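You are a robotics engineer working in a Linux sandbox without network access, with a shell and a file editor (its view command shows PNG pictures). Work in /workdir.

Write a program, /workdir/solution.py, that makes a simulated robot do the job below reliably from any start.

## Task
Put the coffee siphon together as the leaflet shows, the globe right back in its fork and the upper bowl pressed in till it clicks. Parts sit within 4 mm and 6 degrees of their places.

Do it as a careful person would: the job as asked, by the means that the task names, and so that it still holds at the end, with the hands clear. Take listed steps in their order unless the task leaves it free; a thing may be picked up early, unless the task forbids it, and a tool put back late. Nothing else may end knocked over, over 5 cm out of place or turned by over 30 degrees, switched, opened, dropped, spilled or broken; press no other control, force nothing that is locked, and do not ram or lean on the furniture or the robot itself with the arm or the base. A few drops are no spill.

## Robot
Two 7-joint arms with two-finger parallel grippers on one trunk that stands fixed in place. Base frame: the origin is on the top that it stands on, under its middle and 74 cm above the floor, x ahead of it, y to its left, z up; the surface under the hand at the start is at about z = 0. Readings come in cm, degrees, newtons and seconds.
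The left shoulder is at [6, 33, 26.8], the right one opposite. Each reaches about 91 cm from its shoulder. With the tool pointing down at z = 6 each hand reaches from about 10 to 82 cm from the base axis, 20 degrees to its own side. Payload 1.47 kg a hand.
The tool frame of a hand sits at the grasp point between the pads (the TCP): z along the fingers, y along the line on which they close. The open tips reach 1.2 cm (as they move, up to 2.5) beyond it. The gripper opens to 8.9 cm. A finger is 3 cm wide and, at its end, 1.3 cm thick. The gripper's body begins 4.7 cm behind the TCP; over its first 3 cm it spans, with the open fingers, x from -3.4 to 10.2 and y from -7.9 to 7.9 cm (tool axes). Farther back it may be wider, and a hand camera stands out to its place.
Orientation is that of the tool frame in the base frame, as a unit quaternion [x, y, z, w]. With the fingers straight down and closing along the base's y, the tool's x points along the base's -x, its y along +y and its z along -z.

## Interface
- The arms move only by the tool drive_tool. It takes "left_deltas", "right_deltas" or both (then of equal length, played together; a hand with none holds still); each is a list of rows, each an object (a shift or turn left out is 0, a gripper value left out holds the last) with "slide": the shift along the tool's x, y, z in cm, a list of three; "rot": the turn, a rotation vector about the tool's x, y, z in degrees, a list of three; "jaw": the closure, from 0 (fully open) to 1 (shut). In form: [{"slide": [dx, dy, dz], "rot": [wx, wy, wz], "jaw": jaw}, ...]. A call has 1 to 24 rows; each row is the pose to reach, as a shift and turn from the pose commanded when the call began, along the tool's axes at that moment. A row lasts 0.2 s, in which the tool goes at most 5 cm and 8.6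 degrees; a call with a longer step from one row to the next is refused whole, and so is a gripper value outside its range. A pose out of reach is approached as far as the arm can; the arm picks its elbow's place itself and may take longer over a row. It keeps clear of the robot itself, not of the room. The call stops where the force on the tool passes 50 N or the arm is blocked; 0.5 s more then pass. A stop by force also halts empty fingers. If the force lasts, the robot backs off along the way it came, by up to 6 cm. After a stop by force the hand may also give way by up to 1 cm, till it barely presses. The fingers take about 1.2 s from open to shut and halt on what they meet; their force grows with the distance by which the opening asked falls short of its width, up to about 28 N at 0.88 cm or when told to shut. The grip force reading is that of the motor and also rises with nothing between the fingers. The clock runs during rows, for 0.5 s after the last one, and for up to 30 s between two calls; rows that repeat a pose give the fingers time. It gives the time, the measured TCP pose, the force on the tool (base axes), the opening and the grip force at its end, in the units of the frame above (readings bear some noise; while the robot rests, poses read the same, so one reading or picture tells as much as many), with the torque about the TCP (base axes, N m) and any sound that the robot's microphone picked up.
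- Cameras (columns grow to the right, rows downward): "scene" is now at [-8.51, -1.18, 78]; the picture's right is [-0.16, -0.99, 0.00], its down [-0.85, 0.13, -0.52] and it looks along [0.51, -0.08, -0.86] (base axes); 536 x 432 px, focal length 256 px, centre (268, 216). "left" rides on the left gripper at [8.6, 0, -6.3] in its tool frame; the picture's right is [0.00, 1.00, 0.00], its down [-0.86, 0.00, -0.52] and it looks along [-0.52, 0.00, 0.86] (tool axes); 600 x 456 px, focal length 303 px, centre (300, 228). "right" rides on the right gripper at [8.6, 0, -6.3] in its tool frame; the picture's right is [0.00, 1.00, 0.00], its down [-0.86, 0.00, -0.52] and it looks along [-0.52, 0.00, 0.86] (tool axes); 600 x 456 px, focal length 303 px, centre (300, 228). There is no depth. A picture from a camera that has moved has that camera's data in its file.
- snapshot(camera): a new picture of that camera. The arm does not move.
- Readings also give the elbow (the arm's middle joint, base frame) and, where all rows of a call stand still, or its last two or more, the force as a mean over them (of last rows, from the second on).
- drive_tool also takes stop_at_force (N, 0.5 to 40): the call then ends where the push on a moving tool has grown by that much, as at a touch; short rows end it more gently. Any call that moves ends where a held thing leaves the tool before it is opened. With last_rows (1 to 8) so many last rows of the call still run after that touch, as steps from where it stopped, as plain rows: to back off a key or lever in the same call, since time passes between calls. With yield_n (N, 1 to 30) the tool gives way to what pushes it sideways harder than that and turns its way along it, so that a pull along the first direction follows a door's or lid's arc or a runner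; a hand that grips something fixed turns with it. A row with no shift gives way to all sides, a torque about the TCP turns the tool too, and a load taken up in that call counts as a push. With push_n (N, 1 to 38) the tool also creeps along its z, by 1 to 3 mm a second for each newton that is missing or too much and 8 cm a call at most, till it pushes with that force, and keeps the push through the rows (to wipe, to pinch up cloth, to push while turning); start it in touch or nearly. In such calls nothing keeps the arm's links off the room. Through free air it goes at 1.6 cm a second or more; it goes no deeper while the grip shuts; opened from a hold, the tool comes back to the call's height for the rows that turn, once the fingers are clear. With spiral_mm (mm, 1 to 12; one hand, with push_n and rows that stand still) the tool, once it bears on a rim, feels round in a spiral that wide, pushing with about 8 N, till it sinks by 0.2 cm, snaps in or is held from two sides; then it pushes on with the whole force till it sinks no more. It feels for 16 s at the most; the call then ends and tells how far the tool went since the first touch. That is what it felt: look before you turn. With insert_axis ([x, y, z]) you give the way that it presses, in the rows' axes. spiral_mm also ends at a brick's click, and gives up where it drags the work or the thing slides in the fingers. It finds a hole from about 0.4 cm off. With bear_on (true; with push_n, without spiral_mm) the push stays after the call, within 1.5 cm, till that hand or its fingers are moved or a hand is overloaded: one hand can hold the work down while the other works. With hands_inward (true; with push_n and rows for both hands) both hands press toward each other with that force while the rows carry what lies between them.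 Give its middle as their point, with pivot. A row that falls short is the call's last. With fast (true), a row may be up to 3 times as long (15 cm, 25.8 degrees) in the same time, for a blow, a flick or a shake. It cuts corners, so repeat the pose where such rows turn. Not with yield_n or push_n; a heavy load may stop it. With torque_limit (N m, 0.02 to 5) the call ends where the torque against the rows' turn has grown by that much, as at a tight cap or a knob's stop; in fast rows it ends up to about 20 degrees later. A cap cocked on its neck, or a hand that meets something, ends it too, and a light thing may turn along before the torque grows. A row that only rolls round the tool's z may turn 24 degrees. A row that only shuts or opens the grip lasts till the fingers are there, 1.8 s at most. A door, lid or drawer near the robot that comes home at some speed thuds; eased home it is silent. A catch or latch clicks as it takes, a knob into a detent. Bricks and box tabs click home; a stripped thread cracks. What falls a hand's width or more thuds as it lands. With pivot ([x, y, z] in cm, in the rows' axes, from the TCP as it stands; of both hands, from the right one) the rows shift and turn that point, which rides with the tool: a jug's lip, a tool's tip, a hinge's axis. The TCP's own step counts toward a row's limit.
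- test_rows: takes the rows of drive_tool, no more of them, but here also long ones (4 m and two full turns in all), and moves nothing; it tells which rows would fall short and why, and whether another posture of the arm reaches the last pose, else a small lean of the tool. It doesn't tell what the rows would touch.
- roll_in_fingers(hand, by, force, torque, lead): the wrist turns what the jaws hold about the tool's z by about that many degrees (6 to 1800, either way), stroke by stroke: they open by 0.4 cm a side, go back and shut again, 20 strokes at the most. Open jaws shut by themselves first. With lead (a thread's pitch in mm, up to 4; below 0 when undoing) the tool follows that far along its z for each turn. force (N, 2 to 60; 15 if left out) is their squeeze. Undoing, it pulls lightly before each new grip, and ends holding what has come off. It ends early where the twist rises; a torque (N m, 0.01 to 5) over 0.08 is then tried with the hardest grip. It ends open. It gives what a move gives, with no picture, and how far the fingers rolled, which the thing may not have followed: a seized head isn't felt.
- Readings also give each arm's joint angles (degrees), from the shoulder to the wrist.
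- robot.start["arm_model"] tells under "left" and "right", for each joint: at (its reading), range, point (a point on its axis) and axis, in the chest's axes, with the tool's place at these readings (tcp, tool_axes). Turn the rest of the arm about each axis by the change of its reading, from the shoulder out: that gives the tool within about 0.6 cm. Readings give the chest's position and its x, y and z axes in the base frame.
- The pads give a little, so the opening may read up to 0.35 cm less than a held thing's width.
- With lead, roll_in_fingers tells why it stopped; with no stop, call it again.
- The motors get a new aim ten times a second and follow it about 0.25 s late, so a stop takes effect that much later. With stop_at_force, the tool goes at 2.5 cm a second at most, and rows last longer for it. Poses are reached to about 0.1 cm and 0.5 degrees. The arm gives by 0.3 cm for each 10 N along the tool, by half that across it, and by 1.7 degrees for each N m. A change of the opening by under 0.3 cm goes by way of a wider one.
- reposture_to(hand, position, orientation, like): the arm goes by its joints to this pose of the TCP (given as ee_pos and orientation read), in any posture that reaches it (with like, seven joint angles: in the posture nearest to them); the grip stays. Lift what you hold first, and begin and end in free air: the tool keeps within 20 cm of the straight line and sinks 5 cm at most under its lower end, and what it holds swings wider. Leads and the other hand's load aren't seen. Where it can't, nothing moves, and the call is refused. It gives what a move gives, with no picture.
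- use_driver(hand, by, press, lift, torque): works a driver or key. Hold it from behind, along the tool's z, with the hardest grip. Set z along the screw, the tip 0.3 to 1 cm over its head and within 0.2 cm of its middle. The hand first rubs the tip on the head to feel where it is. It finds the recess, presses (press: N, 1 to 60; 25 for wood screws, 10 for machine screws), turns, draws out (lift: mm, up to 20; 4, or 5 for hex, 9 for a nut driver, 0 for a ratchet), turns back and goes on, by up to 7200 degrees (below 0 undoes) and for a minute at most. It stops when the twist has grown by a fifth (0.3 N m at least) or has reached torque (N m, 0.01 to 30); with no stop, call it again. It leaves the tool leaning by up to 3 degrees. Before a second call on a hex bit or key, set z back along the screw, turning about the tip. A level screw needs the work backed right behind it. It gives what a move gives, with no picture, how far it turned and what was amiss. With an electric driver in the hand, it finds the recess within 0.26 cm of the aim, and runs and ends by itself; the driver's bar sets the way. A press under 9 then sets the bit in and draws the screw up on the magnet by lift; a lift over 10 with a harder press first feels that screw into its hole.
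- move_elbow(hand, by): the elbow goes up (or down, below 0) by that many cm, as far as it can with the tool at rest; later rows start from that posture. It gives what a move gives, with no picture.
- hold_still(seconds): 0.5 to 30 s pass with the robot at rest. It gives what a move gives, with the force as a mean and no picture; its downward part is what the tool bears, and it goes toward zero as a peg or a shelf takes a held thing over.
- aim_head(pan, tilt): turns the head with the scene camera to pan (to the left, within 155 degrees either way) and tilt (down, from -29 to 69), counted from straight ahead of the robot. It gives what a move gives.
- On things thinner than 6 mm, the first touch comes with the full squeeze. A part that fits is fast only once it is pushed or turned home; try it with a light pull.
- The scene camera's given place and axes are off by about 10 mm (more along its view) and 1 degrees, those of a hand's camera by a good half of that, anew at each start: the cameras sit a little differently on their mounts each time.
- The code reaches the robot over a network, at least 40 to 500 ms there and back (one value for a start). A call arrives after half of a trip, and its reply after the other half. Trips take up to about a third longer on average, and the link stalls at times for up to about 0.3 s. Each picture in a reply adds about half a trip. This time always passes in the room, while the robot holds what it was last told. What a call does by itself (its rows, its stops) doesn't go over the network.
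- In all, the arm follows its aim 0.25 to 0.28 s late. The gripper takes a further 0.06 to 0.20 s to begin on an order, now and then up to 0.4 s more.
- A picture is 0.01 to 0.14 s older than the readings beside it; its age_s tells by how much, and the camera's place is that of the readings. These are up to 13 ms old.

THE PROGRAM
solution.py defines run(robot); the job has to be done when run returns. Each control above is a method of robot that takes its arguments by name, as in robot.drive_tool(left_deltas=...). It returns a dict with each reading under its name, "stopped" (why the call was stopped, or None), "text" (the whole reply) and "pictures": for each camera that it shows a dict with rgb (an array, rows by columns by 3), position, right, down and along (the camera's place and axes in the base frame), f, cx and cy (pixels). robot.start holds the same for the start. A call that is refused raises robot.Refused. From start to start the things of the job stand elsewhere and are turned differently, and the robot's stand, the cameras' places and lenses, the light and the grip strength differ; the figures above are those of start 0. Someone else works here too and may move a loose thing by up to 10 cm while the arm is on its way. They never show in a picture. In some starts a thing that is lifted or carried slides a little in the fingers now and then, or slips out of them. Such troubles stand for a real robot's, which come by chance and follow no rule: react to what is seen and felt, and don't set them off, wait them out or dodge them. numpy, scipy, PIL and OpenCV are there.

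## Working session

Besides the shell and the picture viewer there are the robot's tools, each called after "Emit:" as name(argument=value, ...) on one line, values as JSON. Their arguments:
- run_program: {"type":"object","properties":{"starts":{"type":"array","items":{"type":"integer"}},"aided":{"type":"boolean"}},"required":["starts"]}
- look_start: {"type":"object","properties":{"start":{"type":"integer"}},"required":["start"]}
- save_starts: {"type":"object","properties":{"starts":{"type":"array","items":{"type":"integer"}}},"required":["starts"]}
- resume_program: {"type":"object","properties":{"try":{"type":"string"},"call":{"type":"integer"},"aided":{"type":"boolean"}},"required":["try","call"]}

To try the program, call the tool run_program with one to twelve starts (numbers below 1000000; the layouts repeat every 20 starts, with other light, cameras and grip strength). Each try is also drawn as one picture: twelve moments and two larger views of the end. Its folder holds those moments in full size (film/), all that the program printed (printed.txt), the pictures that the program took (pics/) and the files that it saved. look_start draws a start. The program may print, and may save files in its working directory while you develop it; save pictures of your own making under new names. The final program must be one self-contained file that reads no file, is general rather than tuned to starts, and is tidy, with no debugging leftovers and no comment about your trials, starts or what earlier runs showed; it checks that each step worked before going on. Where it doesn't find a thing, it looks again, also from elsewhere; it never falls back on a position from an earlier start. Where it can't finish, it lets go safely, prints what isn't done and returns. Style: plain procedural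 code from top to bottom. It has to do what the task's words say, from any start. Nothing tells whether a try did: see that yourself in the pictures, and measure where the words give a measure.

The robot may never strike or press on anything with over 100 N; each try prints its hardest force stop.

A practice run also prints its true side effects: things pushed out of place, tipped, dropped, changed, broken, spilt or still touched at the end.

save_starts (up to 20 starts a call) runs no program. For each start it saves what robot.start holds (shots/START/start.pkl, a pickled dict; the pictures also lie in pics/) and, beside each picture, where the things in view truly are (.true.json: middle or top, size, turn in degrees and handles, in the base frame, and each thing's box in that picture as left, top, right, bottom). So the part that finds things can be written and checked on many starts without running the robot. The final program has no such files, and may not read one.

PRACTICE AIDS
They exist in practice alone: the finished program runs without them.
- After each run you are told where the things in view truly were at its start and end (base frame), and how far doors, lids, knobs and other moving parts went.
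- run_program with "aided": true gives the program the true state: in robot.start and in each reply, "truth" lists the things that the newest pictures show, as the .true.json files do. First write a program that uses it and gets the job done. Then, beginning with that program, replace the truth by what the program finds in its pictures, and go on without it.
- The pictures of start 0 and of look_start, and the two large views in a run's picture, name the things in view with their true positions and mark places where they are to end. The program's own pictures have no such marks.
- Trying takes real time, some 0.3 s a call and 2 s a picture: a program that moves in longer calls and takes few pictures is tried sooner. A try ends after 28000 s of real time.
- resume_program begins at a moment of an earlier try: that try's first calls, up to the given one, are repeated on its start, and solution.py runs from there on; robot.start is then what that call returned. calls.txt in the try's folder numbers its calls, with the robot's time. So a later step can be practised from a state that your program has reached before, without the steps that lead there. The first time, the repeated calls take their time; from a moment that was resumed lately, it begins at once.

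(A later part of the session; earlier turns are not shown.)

```bash
cd /workdir && ls -la . src dev runs && wc -l src/*.py dev/*.py && cat src/a_geom.py src/b_shapes.py
```

```text
.:
total 40
drwxr-xr-x  8 agent agent 4096 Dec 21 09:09 .
drwxr-xr-x 22 root  root  4096 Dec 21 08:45 ..
drwxr-xr-x  2 agent agent 4096 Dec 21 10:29 dev
drwxr-xr-x  2 agent agent 4096 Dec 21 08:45 pics
drwxr-xr-x 33 agent agent 4096 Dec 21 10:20 runs
drwxr-xr-x 22 agent agent 4096 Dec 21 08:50 shots
-rw-r--r--  1 agent agent  491 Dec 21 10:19 solution.py
drwxr-xr-x  2 agent agent 4096 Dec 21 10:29 src
drwxr-xr-x  3 agent agent 4096 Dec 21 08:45 start0
-rw-r--r--  1 agent agent  650 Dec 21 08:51 tab.py

dev:
total 164
drwxr-xr-x 2 agent agent  4096 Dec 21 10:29 .
drwxr-xr-x 8 agent agent  4096 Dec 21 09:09 ..
-rw-r--r-- 1 agent agent  2423 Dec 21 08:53 base.py
-rw-r--r-- 1 agent agent  2514 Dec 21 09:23 dims_out.txt
-rw-r--r-- 1 agent agent  2421 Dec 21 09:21 dims_src.txt
-rw-r--r-- 1 agent agent   662 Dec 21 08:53 e1.py
-rw-r--r-- 1 agent agent  1576 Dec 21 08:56 e2.py
-rw-r--r-- 1 agent agent  1012 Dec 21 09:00 e2lib.py
-rw-r--r-- 1 agent agent   967 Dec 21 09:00 e3.py
-rw-r--r-- 1 agent agent  1019 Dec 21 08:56 kin.py
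-rw-r--r-- 1 agent agent  1899 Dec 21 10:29 load.py
-rw-r--r-- 1 agent agent  1445 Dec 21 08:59 meas.py
-rw-r--r-- 1 agent agent   907 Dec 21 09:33 mkref.py
-rw-r--r-- 1 agent agent   625 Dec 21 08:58 mont.py
-rw-r--r-- 1 agent agent   548 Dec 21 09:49 names.py
-rw-r--r-- 1 agent agent   707 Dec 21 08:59 ortho.py
-rw-r--r-- 1 agent agent  1898 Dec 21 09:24 r_data.py
-rw-r--r-- 1 agent agent  7284 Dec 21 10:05 r_phys.py
-rw-r--r-- 1 agent agent 61340 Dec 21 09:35 ref.pkl
-rw-r--r-- 1 agent agent   413 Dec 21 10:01 rp.py
-rw-r--r-- 1 agent agent  1250 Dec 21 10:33 t_det.py
-rw-r--r-- 1 agent agent  3896 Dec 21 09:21 t_dims.py
-rw-r--r-- 1 agent agent   684 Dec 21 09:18 t_fit.py
-rw-r--r-- 1 agent agent   737 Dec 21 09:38 t_plan.py
-rw-r--r-- 1 agent agent   843 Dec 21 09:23 t_pp.py
-rw-r--r-- 1 agent agent   778 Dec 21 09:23 truth.py

runs:
total 132
drwxr-xr-x 33 agent agent 4096 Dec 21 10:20 .
drwxr-xr-x  8 agent agent 4096 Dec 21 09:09 ..
drwxr-xr-x  3 agent agent 4096 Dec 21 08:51 002_start1
drwxr-xr-x  4 agent agent 4096 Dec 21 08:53 003_start0
drwxr-xr-x  4 agent agent 4096 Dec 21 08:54 004_start0
drwxr-xr-x  4 agent agent 4096 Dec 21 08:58 005_start0
drwxr-xr-x  4 agent agent 4096 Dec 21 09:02 006_start16
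drwxr-xr-x  4 agent agent 4096 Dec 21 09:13 007_start0
drwxr-xr-x  4 agent agent 4096 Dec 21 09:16 008_start13
drwxr-xr-x  4 agent agent 4096 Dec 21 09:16 008_start16
drwxr-xr-x  4 agent agent 4096 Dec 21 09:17 008_start2
drwxr-xr-x  4 agent agent 4096 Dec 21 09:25 009_start20
drwxr-xr-x  4 agent agent 4096 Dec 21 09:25 009_start21
drwxr-xr-x  4 agent agent 4096 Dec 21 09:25 009_start23
drwxr-xr-x  4 agent agent 4096 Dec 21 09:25 009_start24
drwxr-xr-x  4 agent agent 4096 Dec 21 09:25 009_start25
drwxr-xr-x  4 agent agent 4096 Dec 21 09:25 009_start26
drwxr-xr-x  4 agent agent 4096 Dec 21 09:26 009_start27
drwxr-xr-x  4 agent agent 4096 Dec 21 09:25 009_start28
drwxr-xr-x  4 agent agent 4096 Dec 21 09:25 009_start29
drwxr-xr-x  4 agent agent 4096 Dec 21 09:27 010_start30
drwxr-xr-x  4 agent agent 4096 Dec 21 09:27 010_start31
drwxr-xr-x  4 agent agent 4096 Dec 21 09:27 010_start32
drwxr-xr-x  4 agent agent 4096 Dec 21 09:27 010_start34
drwxr-xr-x  4 agent agent 4096 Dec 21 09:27 010_start35
drwxr-xr-x  4 agent agent 4096 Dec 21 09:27 010_start37
drwxr-xr-x  4 agent agent 4096 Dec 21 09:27 010_start38
drwxr-xr-x  4 agent agent 4096 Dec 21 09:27 010_start39
drwxr-xr-x  4 agent agent 4096 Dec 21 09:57 011_start2
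drwxr-xr-x  4 agent agent 4096 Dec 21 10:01 012_start17
drwxr-xr-x  4 agent agent 4096 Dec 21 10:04 013_start17
drwxr-xr-x  4 agent agent 4096 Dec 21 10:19 014_start17
drwxr-xr-x  4 agent agent 4096 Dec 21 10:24 015_start17

src:
total 72
drwxr-xr-x 2 agent agent  4096 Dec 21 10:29 .
drwxr-xr-x 8 agent agent  4096 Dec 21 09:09 ..
-rw-r--r-- 1 agent agent  7219 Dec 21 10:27 a_geom.py
-rw-r--r-- 1 agent agent  2841 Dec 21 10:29 b_shapes.py
-rw-r--r-- 1 agent agent 11859 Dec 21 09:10 c_robot.py
-rw-r--r-- 1 agent agent  9960 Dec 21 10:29 d_fit.py
-rw-r--r-- 1 agent agent  8232 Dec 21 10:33 d_search.py
-rw-r--r-- 1 agent agent  3824 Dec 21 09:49 e_move.py
-rw-r--r-- 1 agent agent  7662 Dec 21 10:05 f_plan.py
-rw-r--r-- 1 agent agent  1892 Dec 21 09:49 g_look.py
  195 src/a_geom.py
   44 src/b_shapes.py
  266 src/c_robot.py
  181 src/d_fit.py
  146 src/d_search.py
   91 src/e_move.py
  157 src/f_plan.py
   42 src/g_look.py
   47 dev/base.py
   16 dev/e1.py
   35 dev/e2.py
   22 dev/e2lib.py
   20 dev/e3.py
   18 dev/kin.py
   33 dev/load.py
   22 dev/meas.py
   16 dev/mkref.py
   14 dev/mont.py
    2 dev/names.py
   14 dev/ortho.py
   39 dev/r_data.py
  117 dev/r_phys.py
    4 dev/rp.py
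   16 dev/t_det.py
   64 dev/t_dims.py
   13 dev/t_fit.py
   13 dev/t_plan.py
   14 dev/t_pp.py
   12 dev/truth.py
 1673 total
"""Assemble a coffee siphon: burner, globe, upper bowl, filter rod, lid.

Lengths are in cm, angles in degrees, forces in N. Poses are 4 x 4 matrices in the base frame.
"""
import cv2
import numpy as np
from scipy.ndimage import map_coordinates
from scipy.spatial import ConvexHull
from scipy.spatial.transform import Rotation

HANDS = ("left", "right")
UP = np.array([0.0, 0.0, 1.0])

# What is known at the moment: the robot's readings, the things' poses, the cameras' errors.
state = {}


class Trouble(Exception):
    """A step did not go as planned."""


# ---------------------------------------------------------------- poses

def unit(v):
    v = np.asarray(v, float)
    return v / np.maximum(np.linalg.norm(v, axis=-1, keepdims=True), 1e-9)


def shift(x=0.0, y=0.0, z=0.0):
    T = np.eye(4)
    T[:3, 3] = x, y, z
    return T


def turn(x=0.0, y=0.0, z=0.0):
    T = np.eye(4)
    T[:3, :3] = Rotation.from_rotvec([x, y, z], degrees=True).as_matrix()
    return T


def inverse(T):
    return np.linalg.inv(T)


def apply(T, points):
    return points @ np.swapaxes(T[..., :3, :3], -1, -2) + T[..., None, :3, 3]


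def from_twist(d):
    return shift(*d[:3]) @ turn(*d[3:])


def to_twist(T):
    return np.r_[T[:3, 3], Rotation.from_matrix(T[:3, :3]).as_rotvec(degrees=True)]


def angle_between(a, b):
    return np.degrees(np.arccos(np.clip(np.sum(unit(a) * unit(b), -1), -1, 1)))


def polyline(poses, step, angle):
    """The poses with as many put in between as keep the steps within the given sizes."""
    out = [poses[0]]
    for a, b in zip(poses, poses[1:]):
        d = to_twist(inverse(a) @ b)
        n = max(1, int(np.ceil(max(np.linalg.norm(d[:3]) / step, np.linalg.norm(d[3:]) / angle) - 1e-6)))
        out += [a @ from_twist(d * k / n) for k in range(1, n + 1)]
    return np.array(out)


# ---------------------------------------------------------------- shapes

DARK, WARM, PALE, GLASS, STEEL = range(5)


def distance_field(outline):
    """Signed distance to a flat outline: a grid, the place of its first cell and the cells' size."""
    low, high = outline.min(0) - 8, outline.max(0) + 8
    cell = (high - low).max() / 700
    size = ((high - low) / cell).astype(int)
    inside = np.zeros((size[1], size[0]), np.uint8)
    cv2.fillPoly(inside, [np.round((outline - low) / cell * 16).astype(np.int32)], 1, shift=4)
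    out, into = (cv2.distanceTransform(m, cv2.DIST_L2, cv2.DIST_MASK_PRECISE) for m in (1 - inside, inside))
    return (out - np.maximum(into - 1, 0)) * cell, low, cell


def sides(outline):
    """Start, span and outward normal of each side of a counter-clockwise outline."""
    span = np.roll(outline, -1, 0) - outline
    return outline, span, unit(span[:, ::-1] * [1, -1])


def spread(length, gap=0.35):
    n = max(1, int(round(length / gap)))
    return (np.arange(n) + 0.5) / n


def lathe(profile, colour, at=np.eye(4)):
    """A turned part from its (radius, height) profile.

    Each row of its edges is a point, the edge's direction and the normals of the two faces.
    """
    start, span, normal = sides(np.array(profile, float))

    def revolve(v, a):
        return np.stack([v[0] * np.cos(a), v[0] * np.sin(a), v[1] + 0 * a], 1)

    edges = []
    facets, half = np.arange(48) * np.pi / 24, np.pi / 48
    for i, (p, d, n) in enumerate(zip(start, span, normal)):
        if p[0] > 0 and normal[i - 1] @ d < 0:
            a = spread(max(2 * np.pi * p[0], 8)) * 2 * np.pi
            edges.append(np.stack([revolve(p, a), revolve((1, 0), a + np.pi / 2),
                                   revolve(normal[i - 1], a), revolve(n, a)], 1))
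        if max(p[0], p[0] + d[0]) > 0 and abs(d[1]) > 0.12:
            for t in spread(np.linalg.norm(d)):
                edges.append(np.stack([revolve(p + t * d, facets), revolve(unit(d), facets),
                                       revolve(n, facets - half), revolve(n, facets + half)], 1))
    whole = np.r_[start, start[::-1] * [-1, 1]] if start[0, 0] == 0 else start
    return {"field": distance_field(whole), "heights": None, "edges": np.concatenate(edges),
            "at": at, "colour": colour}


def prism(outline, low, high, colour, at=np.eye(4)):
    """A flat part from its outline and the heights of its two faces."""
    start, span, normal = sides(np.array(outline, float))
    edges = []
    for i, (p, d, n) in enumerate(zip(start, span, normal)):
        for z, face in ((low, -UP), (high, UP)):
            edges += [[[*(p + t * d), z], [*unit(d), 0], [*n, 0], face] for t in spread(np.linalg.norm(d))]
        if normal[i - 1] @ d < 0:
            edges += [[[*p, low + t * (high - low)], UP, [*normal[i - 1], 0], [*n, 0]]
                      for t in spread(high - low)]
    return {"field": distance_field(start), "heights": (low, high), "edges": np.array(edges, float),
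            "at": at, "colour": colour}


def block(x0, x1, y0, y1, z0, z1, colour, at=np.eye(4)):
    return prism([(x0, y0), (x1, y0), (x1, y1), (x0, y1)], z0, z1, colour, at)


def arc(x, y, radius, first, last, n=7):
    return [(x + radius * np.cos(a), y + radius * np.sin(a)) for a in np.radians(np.linspace(first, last, n))]


def mirrored(half):
    return half + [(x, -y) for x, y in half[::-1] if abs(y) > 1e-6]


def shape(*parts):
    edges = []
    for part in parts:
        e = part["edges"] @ part["at"][:3, :3].T
        e[:, 0] += part["at"][:3, 3]
        edges.append(e)
        part["from"] = inverse(part["at"])
    counts = [len(e) for e in edges]
    edges = np.concatenate(edges)
    return {"parts": parts, "edges": edges, "box": (edges[:, 0].min(0), edges[:, 0].max(0)),
            "colour": np.repeat([p["colour"] for p in parts], counts)}


def shape_distance(name, points, opaque_only=False):
    """Signed distance from points, given in a thing's own frame, to its surface."""
    best = np.full(len(points), 99.0)
    for part in SHAPES[name]["parts"]:
        if opaque_only and part["colour"] == GLASS:
            continue
        x, y, z = apply(part["from"], points).T
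        (grid, low, cell), heights = part["field"], part["heights"]
        u, v = (x, y) if heights else (np.hypot(x, y), z)
        u, v = (u - low[0]) / cell + 0.5, (v - low[1]) / cell + 0.5
        col, row = np.clip(u, 0, grid.shape[1] - 1), np.clip(v, 0, grid.shape[0] - 1)
        d = grid[row.astype(int), col.astype(int)] + np.maximum(abs(u - col), abs(v - row)) * cell
        if heights:
            h = np.maximum(heights[0] - z, z - heights[1])
            d = np.where((d > 0) & (h > 0), np.hypot(d, h), np.maximum(d, h))
        best = np.minimum(best, d)
    return best


def distance(things, points, reach=6.0, opaque_only=False):
    """Distance from each point to the nearest of the things; beyond reach it may be too small."""
    best = np.full(len(points), 99.0)
    for name, T in things.items():
        local = apply(inverse(T), points)
        low, high = SHAPES[name]["box"]
        d = np.linalg.norm(np.maximum(np.maximum(low - local, local - high), 0), axis=1)
        near = d < np.minimum(reach, np.maximum(best, 1e-3))
        if near.any():
            d[near] = shape_distance(name, local[near], opaque_only)
        best = np.minimum(best, d)
    return best


# The stand's frame lies under its ring, with x out of the fork; a part's lies at its lower end.
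BASE_TOP, RING_TOP, FORK_TOP, COLLAR_LOW, GLOBE_TOP = 1.4, 1.95, 16.5, 9.7, 11.2
BOWL_SEAT, BOWL_RIM, REST_TOP, LID_SEAT = 9.65, 19.5, 10.4, 0.6
ROD_SEAT, ROD_TOP = 4.5, 12.3
ROD_IN_REST = shift(4.5, 0, REST_TOP - ROD_SEAT)
FIXTURES = ("stand", "rest", "leaflet")
BOARD = shift(9.63, 0, 0.58) @ turn(y=-30)

SHAPES = {
    "stand": shape(
        prism(mirrored(arc(4.15, 3.22, 3.05, 0, 95) + arc(-8.15, 2.14, 3.05, 95, 180)), 0, BASE_TOP, DARK),
        lathe([(2.7, BASE_TOP), (3.1, BASE_TOP), (3.1, 1.85), (3, RING_TOP), (2.8, RING_TOP), (2.7, 1.85)], STEEL),
        lathe([(0, BASE_TOP), (0.56, BASE_TOP), (0.56, 4.5), (0.85, 4.5), (1.3, 6), (1.3, 13), (0.88, 15), (0.56, 15),
               (0.56, 16.8), (0.85, 16.95), (0.85, 17.4), (0.65, 17.7), (0, 17.7)], STEEL, shift(-8.2)),
        prism(mirrored(arc(0, 0, 1.97, 180, 90) + [(2.65, 1.97), (3.4, 2.3), (3.4, 3), (-1.8, 3), (-4.2, 1.1),
                                                   (-9.45, 1.1)]), FORK_TOP - 0.6, FORK_TOP, STEEL)),
    "burner": shape(
        lathe([(0, 0), (2.4, 0), (2.5, 0.1), (2.5, 2.55), (1.2, 3.45), (1.2, 3.7), (0.6, 3.7), (0.6, 4.15),
               (0.4, 4.15), (0.4, 4.6), (0, 4.6)], WARM)),
    "globe": shape(
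        lathe([(1.65, COLLAR_LOW), (2.46, COLLAR_LOW), (2.46, GLOBE_TOP), (1.65, GLOBE_TOP)], DARK),
        lathe([(0, 0)] + arc(0, 3.8, 3.88, -77, 63, 14) + [(1.76, COLLAR_LOW), (0, COLLAR_LOW)], GLASS)),
    "bowl": shape(
        lathe([(0, 7.75), (1.3, 7.75), (1.55, 8.35), (1.58, BOWL_SEAT), (2.08, BOWL_SEAT), (2.08, 10.2), (0, 10.2)],
              DARK),
        lathe([(0, 0), (0.58, 0), (0.58, 7.75), (0, 7.75)], GLASS),
        lathe([(0, 10.2), (1.2, 10.2), (2.58, 11.25), (2.92, 12.6), (2.92, BOWL_RIM), (0, BOWL_RIM)], GLASS)),
    "rod": shape(
        lathe([(0, 0), (0.3, 0), (0.3, ROD_SEAT), (0.85, 4.7), (1.03, 5.3), (0.72, 6.3), (0.43, 6.8), (0.45, 10),
               (0.67, 10.6), (0.65, 12.1), (0.5, ROD_TOP), (0, ROD_TOP)], PALE)),
    "lid": shape(
        lathe([(0, 0), (2.6, 0), (2.6, LID_SEAT), (3.08, LID_SEAT), (3.08, 1), (0.75, 1.3), (0.75, 1.7),
               (0.9, 1.85), (0.88, 2.95), (0.75, 3.1), (0, 3.1)], DARK)),
    "rest": shape(
        block(-7.6, 7.6, -4, 4, 0, 0.6, WARM), block(-7, 7, -3.2, 3.2, 8.65, REST_TOP, WARM),
        block(-7, -6, -3.2, 3.2, 0.6, 8.65, WARM), block(6, 7, -3.2, 3.2, 0.6, 8.65, WARM)),
    "leaflet": shape(
        block(-0.2, 0, -21, 21, 0, 30, PALE, BOARD), block(-9.65, 9.65, -21, 21, 0, 0.5, PALE),
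        *[prism([(-8.5, 0.5), (9, 0.5), (-2.5, 20)], y - 0.15, y + 0.15, PALE, turn(x=90)) for y in (-14, 14)]),
    "unseen": shape(
        prism(mirrored([(100, 90), (-30, 90), (-30, 34)] + arc(6, 33, 16, 175, -175, 16) + [(-30, 32)]), 0, 27, PALE)),
}
```

```bash
cd /workdir && cat src/c_robot.py src/d_fit.py
```

```text
# ---------------------------------------------------------------- the robot's body

OPEN = 8.9
ELBOW_RANGE = (15, 165)


def tip_depth(width):
    """How far the fingertips reach beyond the TCP at this opening."""
    return np.sqrt(5.5 ** 2 - (width / 2 - 0.9) ** 2) - 3.0


def box_balls(x0, x1, y0, y1, z0, z1, gap=1.3):
    """Balls (x, y, z, radius) that fill a box, with bare points along its edges."""
    low, high = np.minimum([x0, y0, z0], [x1, y1, z1]), np.maximum([x0, y0, z0], [x1, y1, z1])
    r = (high - low).min() / 2
    core = np.meshgrid(*[np.linspace(a + r, b - r, int(np.ceil((b - a - 2 * r) / (1.3 * r) - 1e-6)) + 1)
                         for a, b in zip(low, high)])
    grid = np.stack(np.meshgrid(*[np.linspace(a, b, int(np.ceil((b - a) / gap)) + 1)
                                  for a, b in zip(low, high)]), -1).reshape(-1, 3)
    rim = grid[(np.isclose(grid, low) | np.isclose(grid, high)).sum(1) >= 2]
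    return np.r_[np.stack([*core, 0 * core[0] + r], -1).reshape(-1, 4), np.c_[rim, np.zeros(len(rim))]]


def finger_balls(width):
    y, z = width / 2, tip_depth(width)
    one = np.r_[box_balls(-1.55, 1.55, y, y + 1.3, z - 4.3, z, 1.1),
                [[0, y + 1.1, z - 5, 1.2], [0, y + 1.9, z - 6.1, 1.3]]]
    return np.r_[one, one * [1, -1, 1, 1]]


PALM = np.r_[
    box_balls(-2.7, 2.7, -4.9, 4.9, -10.1, -4.7, 2.5),
    [[0, y, z, 3.5] for y in (-1.8, 0, 1.8) for z in (-10, -12.3)],
    [[0, 0, z, 3.9] for z in (-15, -17.5, -20)],
    [[0, s * y, z, 0.9] for s in (-1, 1) for y, z in ((6.2, -4.6), (6.9, -5.5), (7.5, -6.6), (6.2, -7.3))],
    box_balls(-5.9, -3.4, -1.7, 1.7, -11.8, -8, 2),
    box_balls(7.2, 10.4, -1.5, 1.5, -9, -5.8, 1.7),
    [[x, 0, z, 0.8] for x, z in ((4, -11.6), (5.2, -10.8), (6.4, -10))],
]


def hand_balls(width):
    return np.r_[finger_balls(width), PALM]


def thing_balls(name):
    """Bare points on the surface of a thing that is carried."""
    points = SHAPES[name]["edges"][:, 0]
    _, keep = np.unique(np.round(points / 1.2), axis=0, return_index=True)
    return np.c_[points[keep], np.zeros(len(keep))]


def moved(T, balls):
    points = apply(T, balls[:, :3])
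    return np.concatenate([points, np.broadcast_to(balls[:, 3:], points.shape[:-1] + (1,))], -1)


def chain(hand, q):
    """Tool poses, joint points and joint axes for a stack of postures."""
    model, q = state["arms"][hand], np.atleast_2d(q)
    R, t = np.tile(np.eye(3), (len(q), 1, 1)), np.tile(state["chest"], (len(q), 1))
    points, axes = [], []
    for i, (point, axis) in enumerate(zip(np.array(model["point"]), unit(model["axis"]))):
        points.append(R @ point + t)
        axes.append(R @ axis)
        a = np.radians(q[:, i] - model["at"][i])[:, None, None]
        K = np.cross(np.eye(3), axis)
        R = R @ (np.eye(3) + np.sin(a) * K + (1 - np.cos(a)) * (K @ K))
        t = points[-1] - R @ point
    T = np.tile(np.eye(4), (len(q), 1, 1))
    T[:, :3, :3] = R @ Rotation.from_matrix(np.array(model["tool_axes"]).T).as_matrix()
    T[:, :3, 3] = R @ np.array(model["tcp"]) + t
    return T, np.stack(points, 1), np.stack(axes, 1)


def arm_balls(T, points, axes):
    """Balls round the upper arm (the first 7), the elbow and forearm (9) and the wrist (the last 6)."""
    shoulder, top, elbow, wrist, flange = (points[:, i] for i in (1, 2, 3, 4, 6))
    upper, fore = top - shoulder, axes[:, 4] * np.sign(np.sum(axes[:, 4] * (elbow - wrist), 1))[:, None]
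    knee, head = (wrist + 22 * fore + elbow) / 2, flange - 9.7 * T[:, :3, 2]
    balls = [(shoulder + f * upper + s * 6 * axes[:, 1], 5.8) for f in (0.1, 0.3) for s in (-1, 1)]
    balls += [(shoulder + f * upper, 6.5) for f in (0.5, 0.7, 0.9)]
    balls += [(p + s * 5 * axes[:, 3], 5.3) for p in (elbow, knee) for s in (-1, 1)]
    balls += [(wrist + d * fore, r) for d, r in ((24, 6), (19, 5), (14, 5), (10, 6), (6, 7))]
    balls += [(wrist + s * 3.5 * axes[:, 5], 4.4) for s in (-1, 1)]
    balls += [(p, 4.2) for p in (head, head - 2 * T[:, :3, 2], head + 3 * T[:, :3, 2], (head + wrist) / 2)]
    return np.stack([np.c_[p, np.full(len(p), r)] for p, r in balls], 1)


def column_balls(hand):
    x, y, z = np.array(state["arms"][hand]["point"][0]) + state["chest"]
    return np.array([[x, y, h, 6.3] for h in np.linspace(0, z, 7)])


MAST = np.array([[0, 0, 2, 6], [0, 0, 6, 6], [3, 0, 10, 3.5]]
                + [[-0.11 * z, 0, z, 4.0] for z in range(10, 72, 4)] + [[-8, 0, 78, 10]], float)
ROUGH_HAND = np.array([[0, -4, -1, 3.5], [0, 4, -1, 3.5], [0, -3.5, -6.5, 5], [0, 3.5, -6.5, 5],
                       [0, 0, -12, 6.3], [0, 0, -18, 4.5], [8.5, 0, -7.5, 3]])


def body_balls(hand):
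    """One arm as it stands now, with its hand and column."""
    frames = chain(hand, joints(hand))
    return np.r_[arm_balls(*frames)[0], moved(frames[0][0], ROUGH_HAND), column_balls(hand)]


def other(hand):
    return HANDS[hand == "left"]


def joints(hand):
    return np.array(state["reading"][hand + "_joint angles"], float)


def tool_pose(hand):
    T = shift(*state["reading"][hand + "_ee_pos"])
    T[:3, :3] = Rotation.from_quat(state["reading"][hand + "_orientation"]).as_matrix()
    return T


def opening(hand):
    return state["reading"][hand + "_gripper_width"]


def joint_range(hand):
    limits = np.array(state["arms"][hand]["range"], float) + [4, -4]
    limits[3] = ELBOW_RANGE
    return limits.T


def solve_arm(hand, poses, seeds, rounds=40):
    """Postures for a stack of tool poses, each from its seed, and which of them reach their pose."""
    q, (low, high) = np.array(seeds, float), joint_range(hand)
    poses = np.broadcast_to(poses, (len(q), 4, 4))
    busy = np.arange(len(q))
    for _ in range(rounds):
        T, points, axes = chain(hand, q[busy])
        twist = Rotation.from_matrix(poses[busy, :3, :3] @ T[:, :3, :3].transpose(0, 2, 1)).as_rotvec()
        error = np.c_[poses[busy, :3, 3] - T[:, :3, 3], 20 * twist]
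        J = np.concatenate([np.cross(axes, T[:, None, :3, 3] - points), 20 * axes], 2)
        step = np.degrees(J @ np.linalg.solve(J.transpose(0, 2, 1) @ J + 2 * np.eye(6), error[..., None]))[..., 0]
        step /= np.maximum(1, abs(step).max(1, keepdims=True) / 25)
        q[busy] = np.clip(q[busy] + step, low, high)
        busy = busy[np.linalg.norm(error, axis=1) > 0.05]
        if not len(busy):
            break
    return q, ~np.isin(np.arange(len(q)), busy)


def seed_postures(hand, poses, rng):
    """Random postures with the elbow up and the arm turned toward each pose."""
    n, model = len(poses), state["arms"][hand]
    way = poses[:, :3, 3] - 20 * poses[:, :3, 2] - model["point"][0]
    q = rng.uniform([-45, -40, -50, 50, -170, -40, -170], [45, 40, 50, 140, 170, 140, 170], (n, 7))
    q[:, 0] += np.degrees(np.arctan2(way[:, 1], way[:, 0])) * model["axis"][0][2]
    return np.clip(q, *joint_range(hand))


# ---------------------------------------------------------------- clearances

def world_gap(balls, things, reach=3.0):
    """Least gap of each set of balls to the things and the table."""
    flat = balls.reshape(-1, 4)
    gap = np.minimum(distance(things, flat[:, :3], reach + flat[:, 3]), flat[:, 2]) - flat[:, 3]
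    return gap.reshape(balls.shape[:-1]).min(-1)


def balls_gap(a, b):
    d = np.linalg.norm(a[..., :, None, :3] - b[..., None, :, :3], axis=-1)
    return (d - a[..., :, None, 3] - b[..., None, :, 3]).min((-1, -2))


def arm_gap(hand, q, things):
    """Least gap of each posture's links to the things, and of its links and hand to the robot."""
    frames = chain(hand, q)
    arm, rough = arm_balls(*frames), moved(frames[0], ROUGH_HAND)
    end = np.concatenate([arm[:, -6:], rough], 1)
    return np.min([world_gap(arm, things), balls_gap(arm, MAST),
                   balls_gap(rough, MAST) + 1,
                   balls_gap(np.concatenate([arm, rough], 1), body_balls(other(hand))) - 1,
                   balls_gap(end, column_balls(hand)), balls_gap(end, arm[:, :7]) + 1,
                   balls_gap(rough, arm[:, 7:13]) + 2], 0)


def follow(hand, q, path):
    """The postures along a stack of tool paths, from the first ones on, and which paths are kept to."""
    postures, good = [q], np.ones(len(q), bool)
    for k in range(1, path.shape[1]):
        q, reached = solve_arm(hand, path[:, k], q, 8)
        good &= reached & (abs(q - postures[-1]).max(1) < 22)
        postures.append(q)
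    return np.stack(postures, 1), good


def rank_postures(hand, paths, things, near, tries=10):
    """Ways for the arm along tool paths of equal length: (cost, path's index, postures), the best first."""
    rng = np.random.default_rng(state["plans"])
    state["plans"] += 1
    index = np.repeat(np.arange(len(paths)), tries)
    seeds = seed_postures(hand, paths[index, 0], rng)
    seeds[::tries] = near
    q, good = solve_arm(hand, paths[index, 0], seeds)
    if good.any():
        good[good] = arm_gap(hand, q[good], things) > 1
    if not good.any():
        return []
    q, kept = follow(hand, q[good], paths[index[good]])
    q, index = q[kept], index[good][kept]
    if not len(q):
        return []
    gap = arm_gap(hand, q.reshape(-1, 7), things).reshape(len(q), -1).min(1)
    low, high = joint_range(hand)
    slack = np.minimum(q - low, high - q).min((1, 2))
    bend = abs(q[:, :, 5]).min(1)
    elbow = chain(hand, q[:, -1])[1][:, 3, 2]
    cost = (np.maximum(4 - gap, 0) + np.maximum(20 - slack, 0) / 7 + np.maximum(20 - bend, 0) / 10
            + np.maximum(50 - elbow, 0) / 8 + abs(q[:, 0] - near).sum(1) / 300)
    return [(cost[i], index[i], q[i]) for i in np.argsort(cost) if gap[i] > 1 and slack[i] > 1]


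def joint_route(hand, start, goal, things, load, upright=None):
    """A free route in joint space for the arm with these balls at its tool, or None.

    upright: a direction of the tool that has to stay roughly vertical.
    """
    def room(q, hand_margin, arm_margin):
        T = chain(hand, q)[0]
        balls = moved(T, load)
        gap = np.minimum(world_gap(balls, things) - hand_margin, arm_gap(hand, q, things) - arm_margin)
        gap = np.minimum(gap, balls_gap(balls[:, ::12], np.r_[MAST, column_balls(hand)]))
        return gap if upright is None else np.minimum(gap, (30 - angle_between(T[:, :3, :3] @ upright, UP)) / 5)

    ends = np.array([start, goal])
    excused = np.maximum(-room(ends, 2.5, 2.0), 0) + 0.1

    def free(a, b):
        q = np.linspace(a, b, int(abs(b - a).max() / 2) + 2)
        away = abs(q[:, None] - ends).max(2)
        excuse = (excused * np.clip(1.3 - away / 15, 0, 1)).max(1)
        return all((room(q[part], 2.5, 2.0) + excuse[part] >= 0).all() for part in (np.s_[::-6], np.s_[:]))

    if free(start, goal):
        return [start, goal]
    rng, (low, high) = np.random.default_rng(state["plans"]), joint_range(hand)
    trees = [[[start]], [[goal]]]
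    for attempt in range(160):
        grown, fixed = trees[attempt % 2], trees[1 - attempt % 2]
        base = grown[rng.integers(len(grown))] if attempt > 12 else grown[0]
        node = base[-1] + rng.uniform(0, 0.6) * (fixed[0][0] - base[-1]) + rng.normal(0, 4 + attempt / 6, 7)
        T = chain(hand, node)[0][0]
        if upright is not None:
            tilt = np.cross(T[:3, :3] @ upright, UP)
            T[:3, :3] = Rotation.from_rotvec(unit(tilt) * angle_between(T[:3, :3] @ upright, UP),
                                             degrees=True).as_matrix() @ T[:3, :3]
        T[2, 3] = max(T[2, 3], rng.uniform(15, 45))
        node = solve_arm(hand, T, [np.clip(node, low, high)], 10)[0][0]
        if not free(base[-1], node):
            continue
        grown.append(base + [node])
        for branch in sorted(fixed, key=lambda b: abs(b[-1] - node).sum())[:2]:
            if free(node, branch[-1]):
                route = grown[-1] + branch[::-1]
                return route[::-1] if attempt % 2 else route
    return None


# ---------------------------------------------------------------- fitting shapes to the edges in pictures

FIRM = 1e-3
CAMERA_SLACK = {"scene": (1.5, 1.5, 2, 1.5, 1.5, 1.5), "left": (0.7, 0.7, 0.7, 0.8, 0.8, 0.8),
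                "right": (0.7, 0.7, 0.7, 0.8, 0.8, 0.8)}


def as_picture(camera, shot):
    """What is kept of a shot: the image, the camera, and the robot's parts that hide things in it."""
    pose = shift(*shot["position"])
    pose[:3, :3] = Rotation.from_matrix(np.array([shot["right"], shot["down"], shot["along"]]).T).as_matrix()
    hiding = [MAST[:-1]]
    for hand in HANDS:
        balls = finger_balls(opening(hand)) if hand == camera else hand_balls(opening(hand))
        hiding += [moved(tool_pose(hand), balls[balls[:, 3] > 0] + [0, 0, 0, 0.35]), column_balls(hand),
                   arm_balls(*chain(hand, joints(hand)))[0]]
    return {"camera": camera, "pose": pose, "f": shot["f"], "centre": np.array([shot["cx"], shot["cy"]]) - 0.5,
            "image": cv2.GaussianBlur(shot["rgb"].astype(np.float32), (0, 0), 0.6), "hiding": np.concatenate(hiding)}


def camera_pose(picture):
    return picture["pose"] @ from_twist(state["errors"][picture["camera"]])


def project(picture, points):
    """Pixels of points, and the points in the camera's frame."""
    local = apply(inverse(camera_pose(picture)), points)
    return picture["centre"] + picture["f"] * local[..., :2] / np.maximum(local[..., 2:], 0.5), local


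def in_picture(picture, points, border=6):
    pixels, local = project(picture, points)
    size = np.array(picture["image"].shape[1::-1])
    return (pixels > border).all(-1) & (pixels < size - 1 - border).all(-1) & (local[..., 2] > 2)


def in_sight(eye, points, things, balls, start=0.3):
    """Which points neither the opaque parts of the things nor the balls hide from the eye (or eyes)."""
    way, length = unit(eye - points), np.linalg.norm(eye - points, axis=1)
    along = way @ balls[:, :3].T - np.sum(way * points, 1)[:, None]
    squared = np.sum(balls[:, :3] ** 2, 1) - 2 * points @ balls[:, :3].T + np.sum(points ** 2, 1)[:, None]
    seen = ~((squared - along ** 2 < balls[:, 3] ** 2) & (along > 0) & (along < length[:, None] - 1)).any(1)
    gone, busy = np.full(len(points), float(start)), np.flatnonzero(seen)
    for _ in range(22):
        if not len(busy):
            break
        d = distance(things, points[busy] + way[busy] * gone[busy, None], 1.5, opaque_only=True)
        seen[busy[d < -0.02]] = False
        gone[busy] += np.maximum(d, 0.25)
        busy = busy[(d >= -0.02) & (gone[busy] < np.minimum(length[busy] - 2, 40))]
    return seen


def outline(name, T, eye):
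    """Indices of the edge samples that a thing turns toward an eye."""
    edges = SHAPES[name]["edges"]
    facing = np.einsum("nkj,nj->nk", edges[:, 2:], apply(inverse(T), eye[None]) - edges[:, 0]) > 0
    sharp = np.sum(edges[:, 2] * edges[:, 3], 1) < 0.5
    return np.flatnonzero((facing[:, 0] != facing[:, 1]) | (facing.all(1) & sharp))


def contours(pictures, name, things):
    """For each picture, the indices of a thing's edge samples that show in it."""
    points, eyes, found = apply(things[name], SHAPES[name]["edges"][:, 0]), [], []
    for picture in pictures:
        eye = camera_pose(picture)[:3, 3]
        index = outline(name, things[name], eye)
        index = index[in_picture(picture, points[index])]
        found.append(index[in_sight(eye, points[index], {}, picture["hiding"])])
        eyes.append(np.tile(eye, (len(found[-1]), 1)))
    seen = in_sight(np.concatenate(eyes), points[np.concatenate(found)], things, np.zeros((0, 4)))
    return [index[part] for index, part in zip(found, np.split(seen, np.cumsum([len(i) for i in found])))]


def find_edges(picture, name, T, index, reach):
    """For each edge sample: how far across the edge the picture shows it, how clearly, and the way across.

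    Offsets are in pixels, or in coarser steps where the thing is close.
    """
    edges = SHAPES[name]["edges"][index]
    points, turned = apply(T, edges[:, 0]), edges[:, 1:] @ T[:3, :3].T
    pixels, local = project(picture, points)
    along = project(picture, points + 0.35 * turned[:, 0])[0] - pixels
    zoom = np.maximum(picture["f"] / local[:, 2:] / 13, 1)
    spacing, along = np.linalg.norm(along, axis=1), unit(along) * zoom
    across = along[:, ::-1] * [1, -1]
    outward = project(picture, points + 0.1 * (turned[:, 1] + turned[:, 2]))[0] - pixels
    across *= np.where(np.sum(across * outward, 1) < 0, -1, 1)[:, None]
    steps = np.arange(-reach - 2, reach + 2.01, 0.5)
    profile = 0
    for offset in (-1.5, 0, 1.5):
        at = (pixels + offset * along)[:, None] + steps[:, None] * across[:, None]
        profile = profile + cv2.remap(picture["image"], at.astype(np.float32), None, cv2.INTER_LINEAR,
                                      borderMode=cv2.BORDER_REPLICATE) / 3
    level = profile.mean((1, 2))[:, None] + 20
    slope = profile[:, 4:-2] - profile[:, 2:-4]
    facing = np.einsum("nkj,nj->nk", turned[:, 1:], camera_pose(picture)[:3, 3] - points) > 0
    colour = SHAPES[name]["colour"][index, None]
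    unlikely = (colour == DARK) & (facing[:, :1] != facing[:, 1:]) & (slope.sum(2) < 0)
    strength = np.linalg.norm(slope, axis=2) * np.where(unlikely, 0.4, 1)
    line = np.linalg.norm(profile[:, 3:-3] - (profile[:, :-6] + profile[:, 6:]) / 2, axis=2)
    strength = np.where(colour == GLASS, line, strength) / level
    middle = strength[:, 1:-1]
    peaks = (middle >= strength[:, :-2]) & (middle >= strength[:, 2:])
    k = np.argmax(peaks * np.sqrt(middle) * np.exp(-0.7 * (steps[4:-4] / reach) ** 2), 1)
    rows = np.arange(len(k))
    a, b, c = (strength[rows, k + i] for i in range(3))
    offset = steps[4:-4][k] + np.clip(0.25 * (c - a) / np.maximum(2 * b - a - c, 1e-6), -0.5, 0.5)
    clarity = peaks[rows, k] * b ** 2 / (b ** 2 + 0.07 ** 2)
    share = np.minimum(spacing / 4, 1) * np.where(colour[:, 0] == GLASS, 0.5, 1)
    pull = np.c_[across, -np.sum(across * local[:, :2], 1) / local[:, 2]] * picture["f"] / local[:, 2:] / zoom ** 2
    return offset, clarity, share, pull, points, local


def fit(pictures, things, loose, reaches=(6, 4, 3, 2, 2), cameras=()):
    """Move the loose things, and mend the named cameras' errors, till the edges match the pictures.

    loose: for each name a frame, and how far the thing may shift and turn along that frame's axes.
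    In each picture an outline may also lie a little aside, or be a little too wide.
    Returns the poses and, for each loose thing, the share of its edges found and how many were looked for.
    """
    first, things, names = dict(things), dict(things), list(loose)
    slack = np.concatenate([loose[n][1] for n in names] + [CAMERA_SLACK[c] for c in cameras])
    x = np.concatenate([np.zeros(6 * len(names))] + [state["errors"][c] for c in cameras])
    for round_no, reach in enumerate(reaches):
        if round_no % 3 == 0:
            samples = {name: contours(pictures, name, things) for name in names}
        groups = []
        for name in names:
            for picture, index in zip(pictures, samples[name]):
                if len(index) < 5:
                    continue
                offset, clarity, share, pull, points, local = find_edges(picture, name, things[name], index, reach)
                frame, k = loose[name][0], 6 * names.index(name)
                g = pull @ camera_pose(picture)[:3, :3].T @ frame[:3, :3]
                J = np.zeros((len(index), len(x) + 3))
                J[:, k:k + 6] = np.c_[g, np.radians(np.cross(apply(inverse(frame), points) - x[k:k + 3], g))]
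                if picture["camera"] in cameras:
                    k = 6 * (len(names) + cameras.index(picture["camera"]))
                    J[:, k:k + 6] = -np.c_[pull, np.radians(np.cross(local, pull))]
                J[:, -3:] = np.c_[0.4 * unit(pull[:, :2]), np.full(len(index), 0.4)]
                groups.append({"name": name, "J": J, "offset": offset, "left": offset,
                               "weight": clarity * share, "share": share.sum()})
        step = np.zeros(len(x))
        for scale in np.geomspace(reach / 2, max(reach / 5, 0.5), 4):
            H, b = np.diag(slack ** -2.0), -x / slack ** 2
            for group in groups:
                weighted = group["J"].T * (group["weight"] / (1 + (group["left"] / scale) ** 2) ** 2 / (2 * scale) ** 2)
                A = weighted @ np.c_[group["J"], group["offset"]]
                group["own"] = np.linalg.solve(A[-3:, -4:-1] + np.eye(3), A[-3:])
                A = A[:-3] - A[:-3, -4:-1] @ group["own"]
                H, b = H + A[:, :-4], b + A[:, -1]
            step = np.linalg.solve(H, b)
            for group in groups:
                own = group["own"][:, -1] - group["own"][:, :-4] @ step
                group["left"] = group["offset"] - group["J"] @ np.r_[step, own]
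        x = x + step
        for k, name in enumerate(names):
            things[name] = loose[name][0] @ from_twist(x[6 * k:6 * k + 6]) @ inverse(loose[name][0]) @ first[name]
        for k, camera in enumerate(cameras, len(names)):
            state["errors"][camera] = x[6 * k:6 * k + 6]
    support = {}
    for name in names:
        own = [group for group in groups if group["name"] == name]
        sought = sum(group["share"] for group in own)
        support[name] = sum(g["weight"] @ np.exp(-g["left"] ** 2 / 1.3) for g in own) / max(sought, 1), sought
    return things, support


def centre_of(name, T):
    return apply(T, np.mean(SHAPES[name]["box"], 0)[None])[0]


def on_table(name, T, scale=1.0):
    """The ways in which a thing that stands or lies somewhere can be off its pose."""
    frame = shift(*centre_of(name, T)) @ turn(z=np.degrees(np.arctan2(T[1, 2], T[0, 2])))
    if T[2, 2] < 0.995:
        return frame, np.array([1.5, 1.5, 0.3, FIRM, 4, 10]) * scale
    return frame, np.array([1.5, 1.5, FIRM, FIRM, FIRM, 8 if name in FIXTURES else FIRM]) * scale
```

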